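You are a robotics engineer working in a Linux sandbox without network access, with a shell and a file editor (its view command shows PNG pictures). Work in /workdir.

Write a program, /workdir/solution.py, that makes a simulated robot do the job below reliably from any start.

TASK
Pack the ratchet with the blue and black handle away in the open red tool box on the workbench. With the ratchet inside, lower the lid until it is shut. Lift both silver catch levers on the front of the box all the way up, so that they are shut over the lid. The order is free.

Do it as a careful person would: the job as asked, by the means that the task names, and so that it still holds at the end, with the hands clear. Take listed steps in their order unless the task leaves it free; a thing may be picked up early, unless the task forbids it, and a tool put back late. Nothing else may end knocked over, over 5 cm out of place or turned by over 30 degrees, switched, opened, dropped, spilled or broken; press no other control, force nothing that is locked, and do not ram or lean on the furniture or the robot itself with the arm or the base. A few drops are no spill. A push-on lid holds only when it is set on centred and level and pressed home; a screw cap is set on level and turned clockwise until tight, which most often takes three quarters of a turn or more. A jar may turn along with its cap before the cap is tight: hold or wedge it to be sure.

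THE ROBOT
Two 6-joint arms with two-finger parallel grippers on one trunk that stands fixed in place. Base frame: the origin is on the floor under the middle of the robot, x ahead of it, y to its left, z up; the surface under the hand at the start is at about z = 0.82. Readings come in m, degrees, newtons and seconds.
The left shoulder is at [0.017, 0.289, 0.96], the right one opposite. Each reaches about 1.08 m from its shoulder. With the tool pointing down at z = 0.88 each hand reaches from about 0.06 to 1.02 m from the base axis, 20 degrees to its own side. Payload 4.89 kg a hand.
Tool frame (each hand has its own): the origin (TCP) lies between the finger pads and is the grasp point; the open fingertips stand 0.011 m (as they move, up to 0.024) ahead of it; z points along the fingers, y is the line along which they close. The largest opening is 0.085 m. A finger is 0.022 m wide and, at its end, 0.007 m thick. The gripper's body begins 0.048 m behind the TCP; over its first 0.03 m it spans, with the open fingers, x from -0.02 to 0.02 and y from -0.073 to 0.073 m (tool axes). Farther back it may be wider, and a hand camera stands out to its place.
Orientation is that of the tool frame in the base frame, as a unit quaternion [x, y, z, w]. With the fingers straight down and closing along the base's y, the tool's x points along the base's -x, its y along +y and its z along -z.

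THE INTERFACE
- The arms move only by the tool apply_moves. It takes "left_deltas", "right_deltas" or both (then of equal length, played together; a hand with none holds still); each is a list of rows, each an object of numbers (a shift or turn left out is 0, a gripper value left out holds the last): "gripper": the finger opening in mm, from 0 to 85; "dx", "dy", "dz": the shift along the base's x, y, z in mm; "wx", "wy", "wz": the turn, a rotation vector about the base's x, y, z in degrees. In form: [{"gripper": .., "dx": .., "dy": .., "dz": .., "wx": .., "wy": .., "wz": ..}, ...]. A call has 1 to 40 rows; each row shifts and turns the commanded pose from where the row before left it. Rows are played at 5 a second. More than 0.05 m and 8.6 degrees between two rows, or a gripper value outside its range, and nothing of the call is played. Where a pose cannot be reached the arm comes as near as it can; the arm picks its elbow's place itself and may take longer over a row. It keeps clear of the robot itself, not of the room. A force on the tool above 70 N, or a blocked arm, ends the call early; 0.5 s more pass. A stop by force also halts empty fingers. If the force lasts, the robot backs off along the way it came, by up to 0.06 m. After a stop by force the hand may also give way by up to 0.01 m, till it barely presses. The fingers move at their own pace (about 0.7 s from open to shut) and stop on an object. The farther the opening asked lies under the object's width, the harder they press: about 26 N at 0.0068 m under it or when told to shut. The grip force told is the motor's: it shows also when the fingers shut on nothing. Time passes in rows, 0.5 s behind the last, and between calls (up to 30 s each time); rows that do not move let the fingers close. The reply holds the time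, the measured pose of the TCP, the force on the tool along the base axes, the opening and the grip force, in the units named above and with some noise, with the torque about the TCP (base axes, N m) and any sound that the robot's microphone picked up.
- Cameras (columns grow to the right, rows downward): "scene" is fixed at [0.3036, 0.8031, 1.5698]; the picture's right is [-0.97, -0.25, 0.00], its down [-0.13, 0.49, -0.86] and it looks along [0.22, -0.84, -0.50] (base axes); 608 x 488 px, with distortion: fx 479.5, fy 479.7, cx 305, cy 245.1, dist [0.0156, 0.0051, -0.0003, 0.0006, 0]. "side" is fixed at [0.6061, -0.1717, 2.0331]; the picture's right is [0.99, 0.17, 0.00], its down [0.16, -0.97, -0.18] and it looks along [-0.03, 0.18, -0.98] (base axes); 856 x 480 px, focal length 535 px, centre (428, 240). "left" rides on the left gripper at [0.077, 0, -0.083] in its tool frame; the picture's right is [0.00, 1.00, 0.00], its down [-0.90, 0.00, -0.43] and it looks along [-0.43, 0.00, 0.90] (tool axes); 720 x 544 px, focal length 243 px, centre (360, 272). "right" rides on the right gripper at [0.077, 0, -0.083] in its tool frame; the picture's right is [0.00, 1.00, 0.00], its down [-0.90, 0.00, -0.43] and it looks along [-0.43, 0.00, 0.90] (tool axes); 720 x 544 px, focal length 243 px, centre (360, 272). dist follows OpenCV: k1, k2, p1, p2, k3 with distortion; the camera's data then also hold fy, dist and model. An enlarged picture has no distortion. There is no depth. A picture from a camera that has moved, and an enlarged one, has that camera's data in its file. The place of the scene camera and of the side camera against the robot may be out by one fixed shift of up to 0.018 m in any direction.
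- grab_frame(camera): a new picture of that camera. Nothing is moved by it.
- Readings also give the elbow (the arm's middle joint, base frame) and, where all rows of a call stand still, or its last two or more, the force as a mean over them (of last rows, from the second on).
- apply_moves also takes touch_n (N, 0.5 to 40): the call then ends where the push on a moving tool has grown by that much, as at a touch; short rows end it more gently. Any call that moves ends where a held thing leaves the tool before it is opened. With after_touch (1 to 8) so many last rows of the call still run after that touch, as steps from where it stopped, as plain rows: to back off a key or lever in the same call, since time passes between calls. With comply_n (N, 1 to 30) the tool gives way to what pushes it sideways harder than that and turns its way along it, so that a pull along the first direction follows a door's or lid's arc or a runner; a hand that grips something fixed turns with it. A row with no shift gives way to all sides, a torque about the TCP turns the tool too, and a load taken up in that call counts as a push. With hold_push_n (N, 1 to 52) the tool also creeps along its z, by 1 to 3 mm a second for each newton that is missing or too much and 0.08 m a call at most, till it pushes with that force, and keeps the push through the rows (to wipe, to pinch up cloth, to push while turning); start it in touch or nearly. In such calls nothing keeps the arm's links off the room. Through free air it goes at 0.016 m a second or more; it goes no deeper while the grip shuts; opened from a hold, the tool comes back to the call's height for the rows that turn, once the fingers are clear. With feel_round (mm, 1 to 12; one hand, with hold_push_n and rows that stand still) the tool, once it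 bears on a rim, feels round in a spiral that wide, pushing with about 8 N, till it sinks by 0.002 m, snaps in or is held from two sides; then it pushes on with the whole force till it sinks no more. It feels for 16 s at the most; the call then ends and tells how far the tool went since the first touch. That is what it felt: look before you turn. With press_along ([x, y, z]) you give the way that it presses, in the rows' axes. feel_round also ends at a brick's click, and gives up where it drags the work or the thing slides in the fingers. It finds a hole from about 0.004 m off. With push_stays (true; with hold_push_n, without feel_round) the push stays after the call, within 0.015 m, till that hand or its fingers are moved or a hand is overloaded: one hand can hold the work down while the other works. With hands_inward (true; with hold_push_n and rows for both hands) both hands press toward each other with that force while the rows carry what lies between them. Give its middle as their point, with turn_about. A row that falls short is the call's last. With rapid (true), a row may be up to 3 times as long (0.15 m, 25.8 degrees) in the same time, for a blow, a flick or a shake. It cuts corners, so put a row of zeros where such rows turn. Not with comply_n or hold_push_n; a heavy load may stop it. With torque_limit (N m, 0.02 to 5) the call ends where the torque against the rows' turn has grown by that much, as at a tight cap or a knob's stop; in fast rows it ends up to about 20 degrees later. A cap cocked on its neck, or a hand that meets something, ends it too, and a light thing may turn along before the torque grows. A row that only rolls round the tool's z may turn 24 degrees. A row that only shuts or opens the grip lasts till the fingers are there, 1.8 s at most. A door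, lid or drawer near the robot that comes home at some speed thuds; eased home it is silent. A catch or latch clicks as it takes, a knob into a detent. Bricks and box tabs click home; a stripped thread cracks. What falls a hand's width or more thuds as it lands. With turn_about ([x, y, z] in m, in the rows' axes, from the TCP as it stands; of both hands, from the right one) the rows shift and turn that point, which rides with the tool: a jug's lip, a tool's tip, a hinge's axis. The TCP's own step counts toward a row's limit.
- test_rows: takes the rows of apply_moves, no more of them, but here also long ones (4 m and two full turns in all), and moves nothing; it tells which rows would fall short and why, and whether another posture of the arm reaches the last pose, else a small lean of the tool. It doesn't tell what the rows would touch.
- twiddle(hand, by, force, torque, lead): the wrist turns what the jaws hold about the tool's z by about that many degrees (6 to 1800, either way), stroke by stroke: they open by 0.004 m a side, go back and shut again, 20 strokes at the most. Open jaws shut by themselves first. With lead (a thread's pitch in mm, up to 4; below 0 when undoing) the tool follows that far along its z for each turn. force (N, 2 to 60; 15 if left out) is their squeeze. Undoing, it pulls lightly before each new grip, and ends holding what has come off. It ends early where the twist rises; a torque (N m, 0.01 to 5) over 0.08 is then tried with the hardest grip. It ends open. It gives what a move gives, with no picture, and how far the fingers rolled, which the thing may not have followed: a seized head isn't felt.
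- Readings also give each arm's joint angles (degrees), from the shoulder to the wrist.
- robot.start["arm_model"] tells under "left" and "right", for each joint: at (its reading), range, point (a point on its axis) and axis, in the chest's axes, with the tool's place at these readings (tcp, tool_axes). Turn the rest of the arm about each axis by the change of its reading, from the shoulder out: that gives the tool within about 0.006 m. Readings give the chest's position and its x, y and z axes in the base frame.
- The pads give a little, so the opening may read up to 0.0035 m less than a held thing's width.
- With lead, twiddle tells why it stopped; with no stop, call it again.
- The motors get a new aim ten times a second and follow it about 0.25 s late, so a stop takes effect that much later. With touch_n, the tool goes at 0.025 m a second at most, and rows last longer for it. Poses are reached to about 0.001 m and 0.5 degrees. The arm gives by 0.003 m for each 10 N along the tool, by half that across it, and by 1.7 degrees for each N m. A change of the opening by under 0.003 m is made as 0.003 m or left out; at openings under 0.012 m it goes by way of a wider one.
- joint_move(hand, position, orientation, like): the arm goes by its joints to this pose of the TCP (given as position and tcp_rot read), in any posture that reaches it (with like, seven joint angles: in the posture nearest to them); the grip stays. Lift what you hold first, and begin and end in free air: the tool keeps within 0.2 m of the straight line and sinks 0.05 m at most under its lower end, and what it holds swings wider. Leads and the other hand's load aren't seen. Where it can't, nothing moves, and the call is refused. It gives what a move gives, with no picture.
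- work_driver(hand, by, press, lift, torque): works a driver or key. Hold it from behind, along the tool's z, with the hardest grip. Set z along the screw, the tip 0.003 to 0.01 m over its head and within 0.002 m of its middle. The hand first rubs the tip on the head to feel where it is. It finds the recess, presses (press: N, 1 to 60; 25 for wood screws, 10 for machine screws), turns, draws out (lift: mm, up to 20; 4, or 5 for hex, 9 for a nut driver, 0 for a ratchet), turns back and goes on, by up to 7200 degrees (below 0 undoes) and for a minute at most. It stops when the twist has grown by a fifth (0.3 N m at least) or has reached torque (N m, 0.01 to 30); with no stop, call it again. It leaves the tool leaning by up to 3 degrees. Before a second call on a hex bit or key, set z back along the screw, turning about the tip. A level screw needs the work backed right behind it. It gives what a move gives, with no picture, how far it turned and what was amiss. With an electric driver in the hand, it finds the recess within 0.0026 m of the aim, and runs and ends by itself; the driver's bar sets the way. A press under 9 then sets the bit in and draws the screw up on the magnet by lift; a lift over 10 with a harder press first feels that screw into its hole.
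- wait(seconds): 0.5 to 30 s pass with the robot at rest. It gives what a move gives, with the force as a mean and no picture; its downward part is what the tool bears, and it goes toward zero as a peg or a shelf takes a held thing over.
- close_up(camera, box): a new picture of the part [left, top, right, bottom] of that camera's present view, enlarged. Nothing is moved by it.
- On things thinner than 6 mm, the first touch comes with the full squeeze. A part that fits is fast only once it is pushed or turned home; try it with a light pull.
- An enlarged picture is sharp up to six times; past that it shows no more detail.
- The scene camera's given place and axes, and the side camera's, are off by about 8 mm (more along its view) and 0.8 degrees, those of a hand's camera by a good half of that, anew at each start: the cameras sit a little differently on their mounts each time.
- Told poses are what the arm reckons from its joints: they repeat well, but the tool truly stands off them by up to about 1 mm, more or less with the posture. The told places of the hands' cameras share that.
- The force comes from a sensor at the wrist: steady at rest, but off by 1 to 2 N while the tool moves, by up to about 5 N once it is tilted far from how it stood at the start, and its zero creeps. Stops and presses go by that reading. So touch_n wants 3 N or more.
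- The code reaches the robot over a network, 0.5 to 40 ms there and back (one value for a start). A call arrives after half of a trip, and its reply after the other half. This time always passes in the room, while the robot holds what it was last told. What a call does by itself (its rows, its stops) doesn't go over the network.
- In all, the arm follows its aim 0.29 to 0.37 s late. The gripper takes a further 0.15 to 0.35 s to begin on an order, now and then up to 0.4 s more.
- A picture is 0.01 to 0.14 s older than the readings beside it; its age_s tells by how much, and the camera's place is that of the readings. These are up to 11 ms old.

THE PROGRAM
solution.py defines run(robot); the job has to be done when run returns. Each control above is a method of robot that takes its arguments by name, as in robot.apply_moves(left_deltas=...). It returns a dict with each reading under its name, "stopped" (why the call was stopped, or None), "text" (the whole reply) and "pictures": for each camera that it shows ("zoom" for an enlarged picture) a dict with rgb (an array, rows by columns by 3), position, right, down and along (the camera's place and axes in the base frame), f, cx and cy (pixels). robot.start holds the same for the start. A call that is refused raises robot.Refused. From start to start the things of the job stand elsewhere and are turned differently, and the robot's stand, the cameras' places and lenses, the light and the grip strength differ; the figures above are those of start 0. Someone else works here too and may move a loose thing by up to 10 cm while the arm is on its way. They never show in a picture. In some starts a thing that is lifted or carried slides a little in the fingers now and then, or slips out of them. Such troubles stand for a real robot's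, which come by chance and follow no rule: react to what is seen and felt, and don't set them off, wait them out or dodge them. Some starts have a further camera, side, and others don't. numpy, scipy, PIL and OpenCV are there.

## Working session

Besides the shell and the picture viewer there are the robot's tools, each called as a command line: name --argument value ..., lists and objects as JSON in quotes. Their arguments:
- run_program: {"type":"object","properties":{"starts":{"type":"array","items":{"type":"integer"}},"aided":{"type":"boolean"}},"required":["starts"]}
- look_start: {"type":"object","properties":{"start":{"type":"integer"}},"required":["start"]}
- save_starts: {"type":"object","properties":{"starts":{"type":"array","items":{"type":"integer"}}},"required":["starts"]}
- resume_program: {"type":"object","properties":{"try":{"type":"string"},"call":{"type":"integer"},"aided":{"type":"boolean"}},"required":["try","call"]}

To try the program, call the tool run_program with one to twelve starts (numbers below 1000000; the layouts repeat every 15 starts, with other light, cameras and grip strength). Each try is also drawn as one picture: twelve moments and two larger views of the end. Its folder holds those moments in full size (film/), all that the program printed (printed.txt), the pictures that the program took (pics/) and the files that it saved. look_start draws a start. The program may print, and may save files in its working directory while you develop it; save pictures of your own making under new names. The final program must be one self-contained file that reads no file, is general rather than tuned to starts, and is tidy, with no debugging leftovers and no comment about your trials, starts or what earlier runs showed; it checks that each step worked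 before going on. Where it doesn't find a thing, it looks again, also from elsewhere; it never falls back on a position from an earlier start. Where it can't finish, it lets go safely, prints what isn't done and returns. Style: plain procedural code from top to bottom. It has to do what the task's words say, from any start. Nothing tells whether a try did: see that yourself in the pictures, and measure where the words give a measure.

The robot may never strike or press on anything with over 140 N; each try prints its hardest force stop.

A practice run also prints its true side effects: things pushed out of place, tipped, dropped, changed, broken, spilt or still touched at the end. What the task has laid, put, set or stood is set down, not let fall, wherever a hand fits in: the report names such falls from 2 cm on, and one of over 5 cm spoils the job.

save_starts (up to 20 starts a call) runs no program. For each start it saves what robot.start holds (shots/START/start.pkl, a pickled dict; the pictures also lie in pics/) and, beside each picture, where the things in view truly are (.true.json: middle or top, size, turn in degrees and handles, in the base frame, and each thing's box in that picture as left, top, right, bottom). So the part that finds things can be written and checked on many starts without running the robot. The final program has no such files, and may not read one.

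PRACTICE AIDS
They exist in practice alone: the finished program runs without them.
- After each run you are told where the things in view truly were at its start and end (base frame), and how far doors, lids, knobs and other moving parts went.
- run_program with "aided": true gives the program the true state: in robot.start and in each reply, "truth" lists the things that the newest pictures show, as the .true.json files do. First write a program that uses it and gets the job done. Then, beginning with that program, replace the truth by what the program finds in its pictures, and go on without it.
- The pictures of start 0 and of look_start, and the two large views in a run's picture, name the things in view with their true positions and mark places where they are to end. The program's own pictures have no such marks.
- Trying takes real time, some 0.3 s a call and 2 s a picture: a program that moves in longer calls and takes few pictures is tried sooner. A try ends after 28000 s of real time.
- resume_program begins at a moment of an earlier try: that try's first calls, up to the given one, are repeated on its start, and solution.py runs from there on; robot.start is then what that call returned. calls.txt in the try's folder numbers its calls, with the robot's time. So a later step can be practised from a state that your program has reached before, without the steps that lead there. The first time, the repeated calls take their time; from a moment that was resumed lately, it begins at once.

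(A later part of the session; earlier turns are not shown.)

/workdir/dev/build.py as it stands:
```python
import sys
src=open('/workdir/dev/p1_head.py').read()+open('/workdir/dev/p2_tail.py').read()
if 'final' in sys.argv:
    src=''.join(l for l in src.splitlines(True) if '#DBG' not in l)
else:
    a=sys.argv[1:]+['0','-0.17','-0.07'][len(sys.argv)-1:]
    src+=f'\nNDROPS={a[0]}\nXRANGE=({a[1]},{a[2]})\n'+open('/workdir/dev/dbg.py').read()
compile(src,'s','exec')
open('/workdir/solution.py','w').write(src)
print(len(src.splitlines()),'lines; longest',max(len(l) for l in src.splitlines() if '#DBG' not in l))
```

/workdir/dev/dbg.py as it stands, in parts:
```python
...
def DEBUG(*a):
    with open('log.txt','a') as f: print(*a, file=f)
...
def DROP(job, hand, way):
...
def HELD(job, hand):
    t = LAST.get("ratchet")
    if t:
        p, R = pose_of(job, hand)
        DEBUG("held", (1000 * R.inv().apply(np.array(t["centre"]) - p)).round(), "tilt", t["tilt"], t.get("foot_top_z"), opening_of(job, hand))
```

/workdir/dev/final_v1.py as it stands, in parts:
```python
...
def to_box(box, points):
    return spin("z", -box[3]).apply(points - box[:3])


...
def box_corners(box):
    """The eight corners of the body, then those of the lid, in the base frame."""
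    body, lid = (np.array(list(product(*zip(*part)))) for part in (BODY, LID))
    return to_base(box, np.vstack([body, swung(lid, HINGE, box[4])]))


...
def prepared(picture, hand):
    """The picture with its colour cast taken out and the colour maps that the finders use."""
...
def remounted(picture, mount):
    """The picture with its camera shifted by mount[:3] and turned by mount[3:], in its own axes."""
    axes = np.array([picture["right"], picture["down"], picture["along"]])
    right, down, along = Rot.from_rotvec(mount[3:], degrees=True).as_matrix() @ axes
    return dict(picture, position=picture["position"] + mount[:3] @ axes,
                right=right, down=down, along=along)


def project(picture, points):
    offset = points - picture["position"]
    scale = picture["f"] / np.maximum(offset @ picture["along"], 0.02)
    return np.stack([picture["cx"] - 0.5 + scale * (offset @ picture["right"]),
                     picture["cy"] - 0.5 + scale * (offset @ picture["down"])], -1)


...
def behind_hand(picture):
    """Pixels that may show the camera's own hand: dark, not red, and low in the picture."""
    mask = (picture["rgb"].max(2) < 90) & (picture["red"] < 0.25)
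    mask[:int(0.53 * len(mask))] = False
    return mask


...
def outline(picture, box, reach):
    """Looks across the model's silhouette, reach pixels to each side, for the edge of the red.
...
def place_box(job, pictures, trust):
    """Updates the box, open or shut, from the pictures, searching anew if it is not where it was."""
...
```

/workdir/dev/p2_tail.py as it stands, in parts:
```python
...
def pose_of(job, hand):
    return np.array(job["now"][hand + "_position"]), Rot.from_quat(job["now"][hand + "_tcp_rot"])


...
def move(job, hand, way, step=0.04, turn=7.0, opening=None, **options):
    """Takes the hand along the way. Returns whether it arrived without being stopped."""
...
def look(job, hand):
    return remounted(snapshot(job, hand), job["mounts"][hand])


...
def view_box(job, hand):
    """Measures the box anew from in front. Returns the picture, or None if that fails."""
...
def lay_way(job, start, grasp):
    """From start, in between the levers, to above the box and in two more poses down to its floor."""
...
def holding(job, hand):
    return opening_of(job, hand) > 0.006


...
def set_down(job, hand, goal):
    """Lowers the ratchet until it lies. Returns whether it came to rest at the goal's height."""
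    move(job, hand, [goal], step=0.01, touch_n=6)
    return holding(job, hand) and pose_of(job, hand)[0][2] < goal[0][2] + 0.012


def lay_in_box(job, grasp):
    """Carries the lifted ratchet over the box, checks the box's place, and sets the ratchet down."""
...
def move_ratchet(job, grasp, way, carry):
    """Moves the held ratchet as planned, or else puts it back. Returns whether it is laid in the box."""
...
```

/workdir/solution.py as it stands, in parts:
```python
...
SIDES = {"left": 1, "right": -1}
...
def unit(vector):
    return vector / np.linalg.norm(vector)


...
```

View /tmp/m1.png

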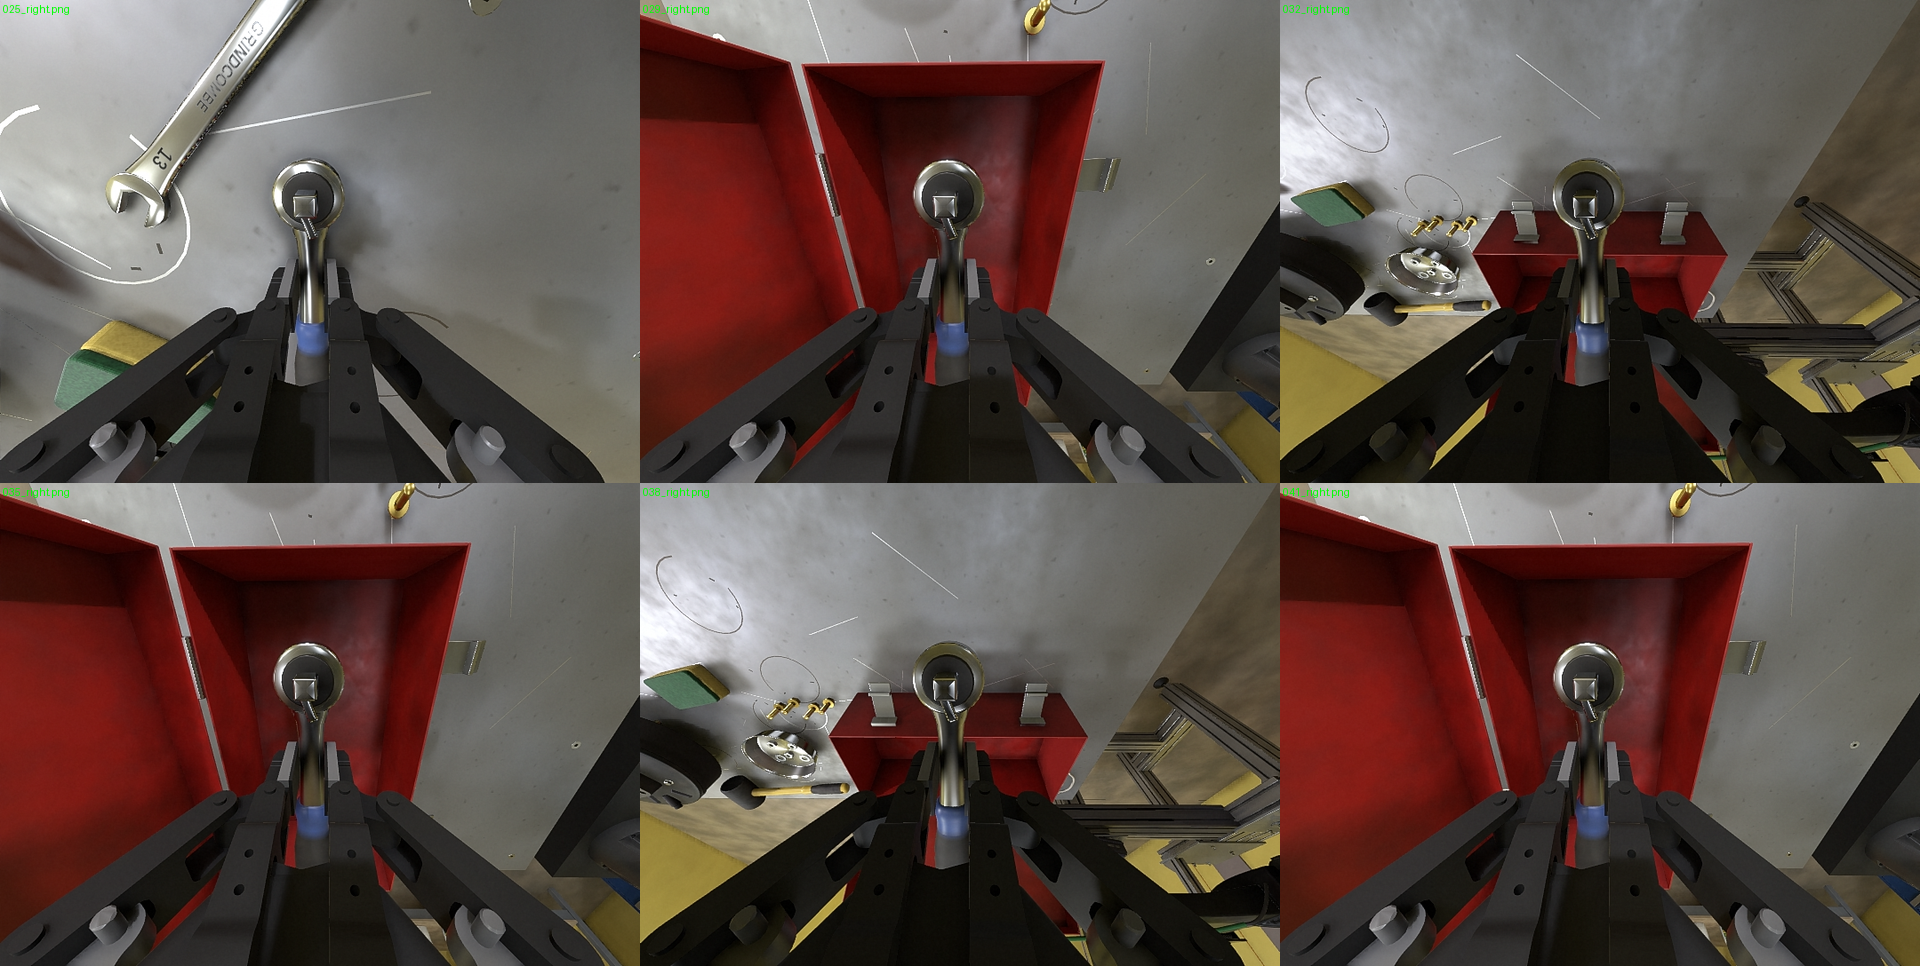

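```bash
mkdir -p /tmp/w && cd /tmp/w && cat > rep.py <<'EOF'
import sys, json, glob
sys.path.insert(0,'/workdir')
import numpy as np, cv2
from PIL import Image
import importlib.util
spec=importlib.util.spec_from_file_location('s',sys.argv[1] if len(sys.argv)>1 else '/workdir/dev/final_v1.py'); S=importlib.util.module_from_spec(spec); spec.loader.exec_module(S)
D='/workdir/runs/024_start4014/pics/'
def load(f):
    j=json.load(open(f[:-4]+'.json'))
    p={k:(np.array(v) if isinstance(v,list) else v) for k,v in j.items()}
    p['rgb']=np.array(Image.open(f).convert('RGB'))
    return S.prepared(p,'left' if 'left' in f else 'right')
print(json.load(open(D+'029_right.json')))
job={'box':None,'mounts':{h:np.zeros(6) for h in S.SIDES}}
pics=[load(D+'000_left.png'),load(D+'000_right.png')]
print(S.place_box(job,pics,1),job)
closer=[load(D+n+'_left.png') for n in ('005','009','012')]
print(S.place_box(job,pics+closer,1),job)
p=S.remounted(load(D+'029_right.png'),job['mounts']['right'])
for reach in (3,8,14,20):
    e,seen=S.outline(p,job['box'],reach); print(reach,len(e),seen)
e,seen=S.outline(p,job['box'],8)
im=np.clip(p['rgb'],0,255).astype(np.uint8).copy()
bh=S.behind_hand(p); im[bh]=(im[bh]*0.5+np.array([0,0,120])).astype(np.uint8)
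px=S.project(p,S.box_corners(job['box']))
for k in (0,8):
    hull=cv2.convexHull(px[k:k+8].astype(np.int32)); cv2.polylines(im,[hull],True,(0,255,0),1)
for r in e: cv2.circle(im,(int(r[3]),int(r[4])),2,(255,255,0),-1)
Image.fromarray(im).resize((1440,1088)).save('/tmp/w/o.png')
EOF
python3 rep.py
```

```text
{'position': [0.7308, -0.0275, 1.1175], 'right': [-1.0, 0.0054, 0.0043], 'down': [0.0068, 0.9022, 0.4314], 'along': [-0.0016, 0.4314, -0.9022], 'f': 243.3, 'cx': 360.0, 'cy': 272.0, 'age_s': 0.047}
True {'box': array([ 7.31814770e-01,  1.28453363e-01,  8.18446055e-01, -5.81664345e-02,
        1.05751788e+02]), 'mounts': {'left': array([-0.00124171, -0.00181051, -0.00386584,  0.02542371,  0.22022721,
       -0.0359172 ]), 'right': array([ 0.00122848,  0.0033107 ,  0.00071178,  0.32624866, -0.00094132,
       -0.03876935])}}
True {'box': array([ 7.30919676e-01,  1.27344143e-01,  8.20135739e-01, -5.74952558e-02,
        1.05894099e+02]), 'mounts': {'left': array([-0.00365845, -0.00219394, -0.00319706,  0.2115582 ,  0.13008312,
        0.02011369]), 'right': array([ 1.33314070e-03,  3.46582199e-03,  2.91914135e-04,  3.72655020e-01,
        5.31047754e-02, -3.47931201e-02])}}
3 36 101
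8 56 101
14 100 101
20 100 101
```

View /tmp/w/o.png

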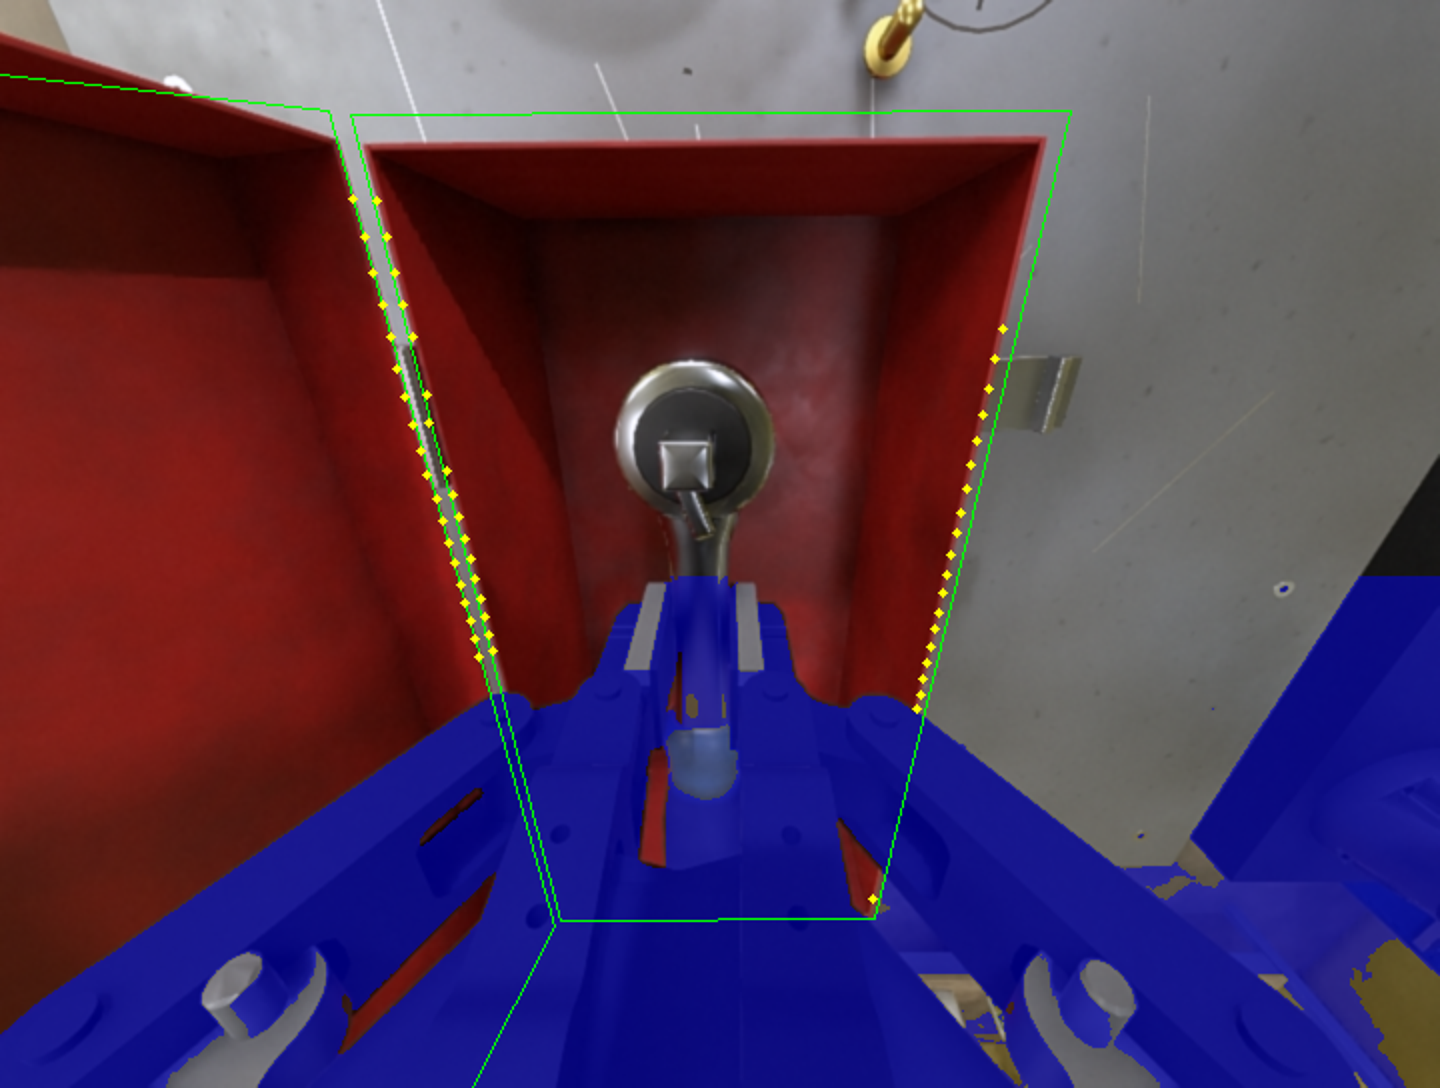

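```bash
cd /workdir && grep -n "def lay_in_box" -A22 dev/p2_tail.py && grep -n "def pack_ratchet" -A36 dev/p2_tail.py && cat dev/dbg.py && cat dev/logs.py && sed -n 1,60p dev/fake.py
```

```text
386:def lay_in_box(job, grasp):
387-    """Carries the lifted ratchet over the box, checks the box's place, and sets the ratchet down."""
388-    hand = grasp["hand"]
389-    for _ in range(3):
390-        way = lay_way(job, pose_of(job, hand), grasp)
391-        if DROP(job, hand, way): return False  #DBG
392-        if way is None or not move(job, hand, way[:-2], step=0.035):
393-            return False
394-        edges, seen = outline(look(job, hand), job["box"], 8)
395-        DEBUG('rim', len(edges), seen); HELD(job, hand)  #DBG
396-        if len(edges) < 0.6 * seen:
397-            view_box(job, hand)
398-        elif move(job, hand, way[-2:-1], touch_n=6) and set_down(job, hand, way[-1]):
399-            return True
400-        else:
401-            move(job, hand, way[-3:-2], step=0.02)
402-        if not holding(job, hand):
403-            return False
404-    return False
405-
406-
407-def move_ratchet(job, grasp, way, carry):
408-    """Moves the held ratchet as planned, or else puts it back. Returns whether it is laid in the box."""
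446:def pack_ratchet(job):
447-    """Looks, takes and lays until a picture shows the ratchet lying in the box."""
448-    laid, missed, rakes = False, [], 0
449-    for _ in range(40):
450-        ratchet = locate_ratchet(job)
451-        inside = ratchet is not None and inside_box(job["box"], ratchet)
452-        if inside and laid:
453-            return True
454-        plan = None if ratchet is None else plan_move(job, ratchet, missed)
455-        if plan is None:
456-            if inside or rakes > 3:
457-                return inside
458-            print("The ratchet is out of sight or reach; clearing the front of the box.")
459-            rake_out(job, ratchet)
460-            missed, rakes = [], rakes + 1
461-            continue
462-        grasp, way, carry = plan
463-        if take_hold(job, ratchet, grasp):
464-            laid, missed, rakes = move_ratchet(job, grasp, way, carry), [], 0
465-            if not holding(job, grasp["hand"]):
466-                print("The ratchet slipped out of the fingers; looking for it again.")
467-        else:
468-            print("The ratchet could not be taken where it was seen; looking again.")
469-            laid, missed = False, missed + [grasp["along"]]
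470-        let_go(job, grasp["hand"], grasp["opening"])
471-    return False
472-
473-
474-# ---------------------------------------------------------------- the lid
475-
476-def hook_pose(box, heading, angle, pitch, gap=0.0):
477-    """The open hand, pitch below level, with its far finger behind the tab of the lid at this angle."""
478-    position, rotation = at_box(box, swung((TAB_END, 0, TAB_TOP), HINGE, angle), heading, 90 - pitch)
479-    depth = min(0.008 / np.cos(np.radians(angle - pitch)), 0.016)
480-    inward = rotation.apply([0, np.sign(heading), 0])
481-    return position + (depth - 0.0224) * rotation.apply(UP) + (HOOK_OPENING / 2 - gap) * inward, rotation
482-

INFO = {}
LAST = {}
np.set_printoptions(suppress=True)
def DEBUG(*a):
    with open('log.txt','a') as f: print(*a, file=f)
def SOUND(job): return [l for l in job["now"]["text"].split("\n") if "heard" in l]
def TRUTH(reply):
    for t in reply.get("truth") or []:
        LAST[t["name"]] = t
def MOVED(job, hand, way):
    n = job["now"]; d, a = apart(pose_of(job, hand), way[-1])
    if n["stopped"] or SOUND(job) or d > 0.003 or a > 1.5 or np.linalg.norm(n[hand + "_force"]) > 5:
        DEBUG("  moved", hand, "t", n["t"], n[hand + "_position"], "off %.4f %.1f" % (d, a), "F", n[hand + "_force"], "w", n[hand + "_opening"], (n["stopped"] or "")[:75], SOUND(job))
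def BOXERR(job):
    l, r = LAST.get("left tool box catch"), LAST.get("right tool box catch")
    if l and r:
        a, b = np.array(l["pivot"]), np.array(r["pivot"])
        e = to_box(job["box"], (a + b) / 2) - LEVER_PIVOT
        DEBUG("  box err mm", (1000 * e).round(1), "yaw %.2f" % (job["box"][3] - bearing(a - b) + 90), "lid %.1f" % job["box"][4], [v["now"] for v in LAST.values() if "now" in v])
def RATERR(r):
    t = LAST.get("ratchet")
    if r is None or t is None:
        DEBUG("  ratchet", r if r is None else (r[0].round(3), round(bearing(r[1]))), t and (t["centre"], t["yaw"], t["tilt"])); return
    ax = spin("z", t["yaw"]).apply([1, 0, 0]); d = r[0] - t["centre"]
    DEBUG("  ratchet", r[0].round(3), "err along %.1f across %.1f yaw %.1f" % (1000 * d @ ax + 9, 1000 * d @ np.cross(UP, ax), wrap(bearing(r[1]) - t["yaw"])), "tilt", t["tilt"], "span %.3f" % INFO["span"], np.round(INFO["ev"], 2))

DROPS = [NDROPS, NDROPS > 0]
def DROP(job, hand, way):
    if DROPS[0] <= 0: return False
    DROPS[0] -= 1
    x = np.random.default_rng().uniform(*XRANGE)
    rows = rows_through(pose_of(job, hand), way[:-2], 0.035, 7)
    p = pose_of(job, hand)[0]
    k = len(rows) - 1
    for i, r in enumerate(rows):
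        p = p + np.array([r['dx'], r['dy'], r['dz']]) / 1000
        if to_box(job['box'], p)[0] > x:
            k = i; break
    k = max(0, k - 1)
    rows[k]['gripper'] = 30
    job['now'] = job['robot'].apply_moves(**{hand + '_deltas': rows[:40]})
    job['now'] = job['robot'].wait(seconds=1)
    TRUTH(job['robot'].grab_frame(camera='scene'))
    t = LAST['ratchet']
    DEBUG('DROP at %.3f ->' % x, to_box(job['box'], np.array(t['centre'])).round(3), 'yaw', round(t['yaw'] - job['box'][3]), 'tilt', t['tilt'], t.get('foot_top_z'))
    set_fingers(job, hand, 0)
    return True

def HELD(job, hand):
    t = LAST.get("ratchet")
    if t:
        p, R = pose_of(job, hand)
        DEBUG("held", (1000 * R.inv().apply(np.array(t["centre"]) - p)).round(), "tilt", t["tilt"], t.get("foot_top_z"), opening_of(job, hand))
import sys,glob,re
pat=sys.argv[1]
for d in sorted(glob.glob(f'/workdir/runs/{pat}_start*'),key=lambda p:int(p.split('start')[-1])):
    try: L=open(d+'/log.txt').read().splitlines()
    except: print(d,'no log'); continue
    print('==',d.split('/')[-1])
    for l in L:
        if l.startswith('match'):
            v=sorted(float(x) for x in re.findall(r'\d+\.\d*',l))
            if v[1]>0.7 and v[1]-v[0]>0.15: continue
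        if l.startswith('  box err'):
            v=[float(x) for x in re.findall(r'-?\d+\.\d*',l)[:4]]
            if max(map(abs,v[:3]))<(10 if L.index(l)==1 else 3.5) and abs(v[3])<.6: continue
        if l.startswith('  ratchet [') and 'err' in l:
            m=re.search(r'along (\S+) across (\S+) yaw (\S+) tilt (\S+)',l)
            if abs(float(m[1]))<9 and abs(float(m[2]))<9 and abs(float(m[3]))<6: continue
        if l.startswith('fingers') and l.endswith('[]'):
            f=l.split(); F=[float(x) for x in re.findall(r'-?\d+\.\d+',l[l.index('['):])]
            if max(map(abs,F))<6 and (float(f[2])>0 or 0.0055<float(f[3])<0.007 or 0.015<float(f[3])<0.0168): continue
        if l.startswith('lever') and max(float(x) for x in re.findall(r'-?\d+\.\d*',l))<0.1: continue
        if l.startswith('collar') and min([float(x) for x in re.findall(r'\d+\.\d*',l)]+[1])<0.008: continue
        if l.startswith('lid left (55') or re.match(r'plan \w+ 0.038 \[ ?-0. +0. +(0|180).\] True',l) or re.match(r'fingers \w+ 0 0.0 ',l): continue
        if re.match(r'held \[ ?-?(2[4-9]|3[0-2])\. .* tilt [0-3] ',l): continue
        if l.startswith('rim') and int(l.split()[1])>0.8*int(l.split()[2]): continue
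        if l.startswith('lever -1') and sum(float(x)>0.3 for x in re.findall(r'-?\d+\.\d*',l))>=6: continue
        if "w 0.0  ['heard: click']" in l: continue
        if 'row' in l and 'w 0.01' in l and 'the force on' in l and re.search(r'off 0.00[0-4]',l): continue
        if l.startswith('  moved') and l.endswith('  []') and re.search(r'off 0.00[0-4]',l) and max(abs(float(x)) for x in re.search(r'F \[(.*?)\]',l)[1].split(','))<7: continue
        l=l.replace('the held thing left the tool; the commanded','LOST').replace('the force on the tool changed by as much as','TOUCH').replace('(right hand)','').replace('(left hand)','')
        print('  ',l[:190])
"""Kinematic dry run of the whole program: no contacts, perfect sight."""
import pickle, json, sys, time, os
import numpy as np
from scipy.spatial.transform import Rotation as Rot
from multiprocessing import Pool
os.environ['OMP_NUM_THREADS']='1'
SRC=''.join(l for l in (open('/workdir/dev/p1_head.py').read()+open('/workdir/dev/p2_tail.py').read()).splitlines(True) if '#DBG' not in l)
J=[0,1,3,4,5,6]
def rod(a,t):
    K=np.array([[0,-a[2],a[1]],[a[2],0,-a[0]],[-a[1],a[0],0]]); return np.eye(3)+np.sin(t)*K+(1-np.cos(t))*K@K
class Arm:
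    def __init__(s,m,chest):
        s.at=np.radians(m['at'])[J]; s.ax=np.array(m['axis'])[J]; s.ax/=np.linalg.norm(s.ax,axis=1)[:,None]; s.pt=np.array(m['point'])[J]+chest
        s.rng=np.radians(m['range'])[J]; s.p0=np.array(m['tcp'])+chest; s.R0=Rot.from_matrix(np.array(m['tool_axes']).T).as_matrix(); s.q=s.at.copy()
    def fk(s,q):
        R=np.eye(3); t=np.zeros(3); A=[];P=[]
        for a,p,d in zip(s.ax,s.pt,q-s.at):
            A.append(R@a); P.append(R@p+t); r=rod(a,d); t=t+R@(p-r@p); R=R@r
        p=R@s.p0+t; A=np.array(A)
        return p,R@s.R0,np.vstack([np.cross(A,p-np.array(P)).T,A.T])
    def ik(s,q,p,R):
        for _ in range(30):
            a,B,Jm=s.fk(q); E=R@B.T; e=np.r_[p-a,0.5*np.array([E[2,1]-E[1,2],E[0,2]-E[2,0],E[1,0]-E[0,1]])]
            if np.abs(e).max()<3e-4: return q,True
            dq=Jm.T@np.linalg.solve(Jm@Jm.T+1e-5*np.eye(6),e); dq*=min(1,0.3/np.abs(dq).max())
            q=np.clip(q+dq,s.rng[:,0],s.rng[:,1])
        return q,False
class Fake:
    class Refused(Exception): pass
    def __init__(s,d,box,rat,G):
        s.G=G; s.arms={h:Arm(d['arm_model'][h],np.array(d['chest position'])) for h in ('left','right')}
        s.open={'left':.085,'right':.085}; s.start=d; s.box=box; s.rat=rat; s.held=None; s.log=[]; s.rows=0; s.elbow=9
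    def pose(s,h):
        p,R,_=s.arms[h].fk(s.arms[h].q); return p,Rot.from_matrix(R)
    def play(s,h,rows):
        A=s.arms[h]; q=A.q; p,R=s.pose(h)
        if len(rows)>40: raise s.Refused('rows')
        for i,r in enumerate(rows):
            d=np.array([r.get(k,0) for k in('dx','dy','dz')])/1000; w=np.radians([r.get(k,0) for k in('wx','wy','wz')])
            n=int(max(np.linalg.norm(d)/.05,np.linalg.norm(w)/.16))+1
            for _ in range(n):
                p=p+d/n; R=Rot.from_rotvec(w/n)*R
                q2,ok=A.ik(q,p,R.as_matrix())
                if not ok: return q,(i,np.degrees(q2).round())
                q=q2
        return q,None
    def reply(s):
        r={'stopped':None,'text':''}
        for h in s.arms:
            p,R=s.pose(h); r[h+'_position']=p; r[h+'_tcp_rot']=R.as_quat(); r[h+'_opening']=s.open[h]; r[h+'_gripper_force']=0
        return r
    def test_rows(s,**k):
        (key,rows),=k.items(); q,bad=s.play(key[:-7],rows)
        if sum(np.linalg.norm([r.get(k,0) for k in('dx','dy','dz')]) for r in rows)>3500: s.log.append('long test')
        if bad: s.log.append(('test',key[:-7],sys._getframe(2).f_code.co_name,bad))
        return {'text':'short' if bad else 'every row is in reach'}
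    def apply_moves(s,touch_n=None,**k):
        (key,rows),=k.items(); h=key[:-7]; s.rows+=len(rows)
        for r in rows:
            assert np.linalg.norm([r.get(k,0) for k in('dx','dy','dz')])<=50 and np.linalg.norm([r.get(k,0) for k in('wx','wy','wz')])<=8.6
```

```bash
cd /tmp/w && cat > margin.py <<'EOF'
import sys, json, glob, os
import numpy as np, cv2
from PIL import Image
from multiprocessing import Pool
import importlib.util
spec=importlib.util.spec_from_file_location('s','/workdir/dev/final_v1.py'); S=importlib.util.module_from_spec(spec); spec.loader.exec_module(S)
def meta(f): return json.load(open(f[:-4]+'.json'))
def load(f):
    p={k:(np.array(v) if isinstance(v,list) else v) for k,v in meta(f).items()}
    p['rgb']=np.array(Image.open(f).convert('RGB'))
    return S.prepared(p,'left' if 'left' in os.path.basename(f) else 'right')
def one(d):
    D=d+'/pics/'
    fs=sorted(f for f in glob.glob(D+'*.png') if ('left' in os.path.basename(f) or 'right' in os.path.basename(f)) and not os.path.basename(f).startswith('000'))
    job={'box':None,'mounts':{h:np.zeros(6) for h in S.SIDES}}
    pics=[load(D+'000_left.png'),load(D+'000_right.png')]
    if not S.place_box(job,pics,1): return d,'nobox'
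    if not S.place_box(job,pics+[load(f) for f in fs[:3]],1): return d,'nofit'
    for f in fs[3:40]:
        c=S.to_box(job['box'],np.array(meta(f)['position']))
        if abs(c[0])<0.06 and abs(c[1])<0.21 and 0.27<c[2]<0.32:
            p=load(f); p=S.remounted(p,job['mounts'][p['hand']])
            r=[S.outline(p,job['box'],k) for k in (8,12,16,20)]
            return d,p['hand'],[round(len(e)/max(s,1),2) for e,s in r],np.round(1000*job['mounts']['left'][:3],1)
    return d,'none'
if __name__=='__main__':
    ds=sorted(glob.glob('/workdir/runs/02[1234]_start*'))
    with Pool(6) as P:
        for r in P.map(one,ds): print(r[0][-14:],*r[1:])
EOF
python3 margin.py
```

```text
/021_start3000 right [0.85, 0.85, 0.85, 0.85] [-1.5  2.  -0.2]
/021_start3001 left [0.88, 0.88, 0.88, 0.88] [ 0.5 -4.2  7.8]
/021_start3002 left [0.91, 0.91, 0.91, 0.91] [-3.  -2.9 -3.3]
/021_start3003 left [0.95, 0.95, 0.95, 0.95] [-1.4  1.9  2.3]
/021_start3004 left [1.0, 1.0, 1.0, 1.0] [-0.2  2.5 -5.1]
/021_start3005 left [0.89, 0.89, 0.89, 0.89] [-4.4 -1.8 -4.6]
/021_start3006 right [0.77, 0.99, 0.99, 0.99] [-0.2  1.8  4.2]
/021_start3007 left [0.86, 0.86, 0.86, 0.86] [ 3.   3.9 -4.5]
/022_start3002 left [0.84, 0.84, 0.84, 0.84] [-3.  -3.1 -3.3]
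/022_start3003 right [0.74, 0.8, 0.8, 0.8] [-1.2  2.2  2.4]
/022_start3006 right [0.78, 0.96, 0.99, 0.99] [-0.5  1.4  4.1]
/022_start3007 right [1.0, 1.06, 1.06, 1.06] [ 2.6  3.9 -4.6]
/022_start3009 right [0.98, 0.98, 0.98, 0.98] [-0.5 -1.7  4.4]
/022_start3014 left [0.79, 0.79, 0.79, 0.79] [-0.7  5.4 -2.4]
s/023_start125 left [0.99, 0.99, 0.99, 0.99] [ 2.3  2.3 -4.9]
s/023_start126 right [0.57, 0.86, 0.98, 0.98] [ 1.5 -1.9 -6.9]
s/023_start127 left [0.98, 0.98, 0.98, 0.98] [-4.2  0.4  5.2]
s/023_start128 right [0.95, 0.95, 0.95, 0.95] [-0.8 -2.5 -5.5]
s/023_start129 left [0.98, 0.98, 0.98, 0.98] [ 0.6  0.8 -8. ]
s/023_start130 left [0.86, 0.86, 0.86, 0.86] [-1.2 -1.9  2.5]
/024_start4005 right [0.98, 0.98, 0.98, 0.98] [-0.5 -2.1 -3.1]
/024_start4006 left [0.96, 0.96, 0.96, 0.96] [ 3.6  2.5 -1.5]
/024_start4007 left [0.93, 0.93, 0.93, 0.93] [-2.9  0.8 -0.1]
/024_start4008 right [0.98, 0.98, 0.98, 0.98] [-2.5 -1.  -3.1]
/024_start4009 left [0.8, 0.8, 0.8, 0.81] [-1.9  1.8  5.5]
/024_start4010 left [0.92, 0.92, 0.92, 0.92] [ 1.6  3.6 -1.2]
/024_start4011 right [0.55, 0.86, 0.98, 0.98] [-2.8 -1.4  0.5]
/024_start4012 right [0.95, 0.96, 0.96, 0.96] [-2.8 -1.   6. ]
/024_start4013 right [0.92, 0.92, 0.92, 0.92] [ 2.9  0.9 -1. ]
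/024_start4014 right [0.55, 0.59, 0.99, 0.99] [-3.7 -2.2 -3.2]
```

```bash
cd /workdir && python3 - <<'EOF'
f='dev/p2_tail.py'; s=open(f).read()
old=s[s.index('def lay_in_box'):s.index('def move_ratchet')]
new='''def lay_in_box(job, grasp):
    """Carries the lifted ratchet over the box, checks the box's place, and sets the ratchet down."""
    hand, just_measured = grasp["hand"], False
    for _ in range(3):
        way = lay_way(job, pose_of(job, hand), grasp)
        if DROP(job, hand, way): return False  #DBG
        if way is None or not move(job, hand, way[:-2], step=0.035):
            return False
        edges, seen = outline(look(job, hand), job["box"], 18)
        DEBUG('rim', len(edges), seen); HELD(job, hand)  #DBG
        if just_measured or len(edges) > 0.6 * seen:
            if move(job, hand, way[-2:-1], touch_n=6) and set_down(job, hand, way[-1]):
                return True
            move(job, hand, way[-3:-2], step=0.02)
        if not holding(job, hand):
            return False
        just_measured = view_box(job, hand) is not None
    return False


'''
s=s.replace(old,new)
s=s.replace('''    laid, missed, rakes = False, [], 0
    for _ in range(40):''','''    laid, missed, rakes, holds = False, [], 0, 0
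    for _ in range(40):''')
s=s.replace('''        if inside and laid:
            return True
''','''        if (inside and laid) or holds > 3:
            return inside
''')
s=s.replace('''            laid, missed, rakes = move_ratchet(job, grasp, way, carry), [], 0
            if not holding(job, grasp["hand"]):
                print("The ratchet slipped out of the fingers; looking for it again.")
''','''            laid, missed, rakes, holds = move_ratchet(job, grasp, way, carry), [], 0, holds + 1
            if not holding(job, grasp["hand"]):
                print("The ratchet slipped out of the fingers; looking for it again.")
                holds = 0
''')
open(f,'w').write(s)
open('dev/stress.py','w').write('''
_rng = np.random.default_rng()
EXTRA = {h: np.r_[0.006 * unit(_rng.normal(size=3)), 0.6 * unit(_rng.normal(size=3))] for h in SIDES}
_prepared = prepared
def prepared(picture, hand):
    return remounted(_prepared(picture, hand), EXTRA[hand])
DEBUG("extra", {h: np.r_[1000 * v[:3], v[3:]].round(1).tolist() for h, v in EXTRA.items()})
''')
EOF
python3 dev/build.py && cat dev/stress.py >> solution.py && python3 -m py_compile solution.py && sed -n '/^def pack_ratchet/,/^# ---/p' solution.py
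```

```text
972 lines; longest 231
def pack_ratchet(job):
    """Looks, takes and lays until a picture shows the ratchet lying in the box."""
    laid, missed, rakes, holds = False, [], 0, 0
    for _ in range(40):
        ratchet = locate_ratchet(job)
        inside = ratchet is not None and inside_box(job["box"], ratchet)
        if (inside and laid) or holds > 3:
            return inside
        plan = None if ratchet is None else plan_move(job, ratchet, missed)
        if plan is None:
            if inside or rakes > 3:
                return inside
            print("The ratchet is out of sight or reach; clearing the front of the box.")
            rake_out(job, ratchet)
            missed, rakes = [], rakes + 1
            continue
        grasp, way, carry = plan
        if take_hold(job, ratchet, grasp):
            laid, missed, rakes, holds = move_ratchet(job, grasp, way, carry), [], 0, holds + 1
            if not holding(job, grasp["hand"]):
                print("The ratchet slipped out of the fingers; looking for it again.")
                holds = 0
        else:
            print("The ratchet could not be taken where it was seen; looking again.")
            laid, missed = False, missed + [grasp["along"]]
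        let_go(job, grasp["hand"], grasp["opening"])
    return False


# ---------------------------------------------------------------- the lid
```

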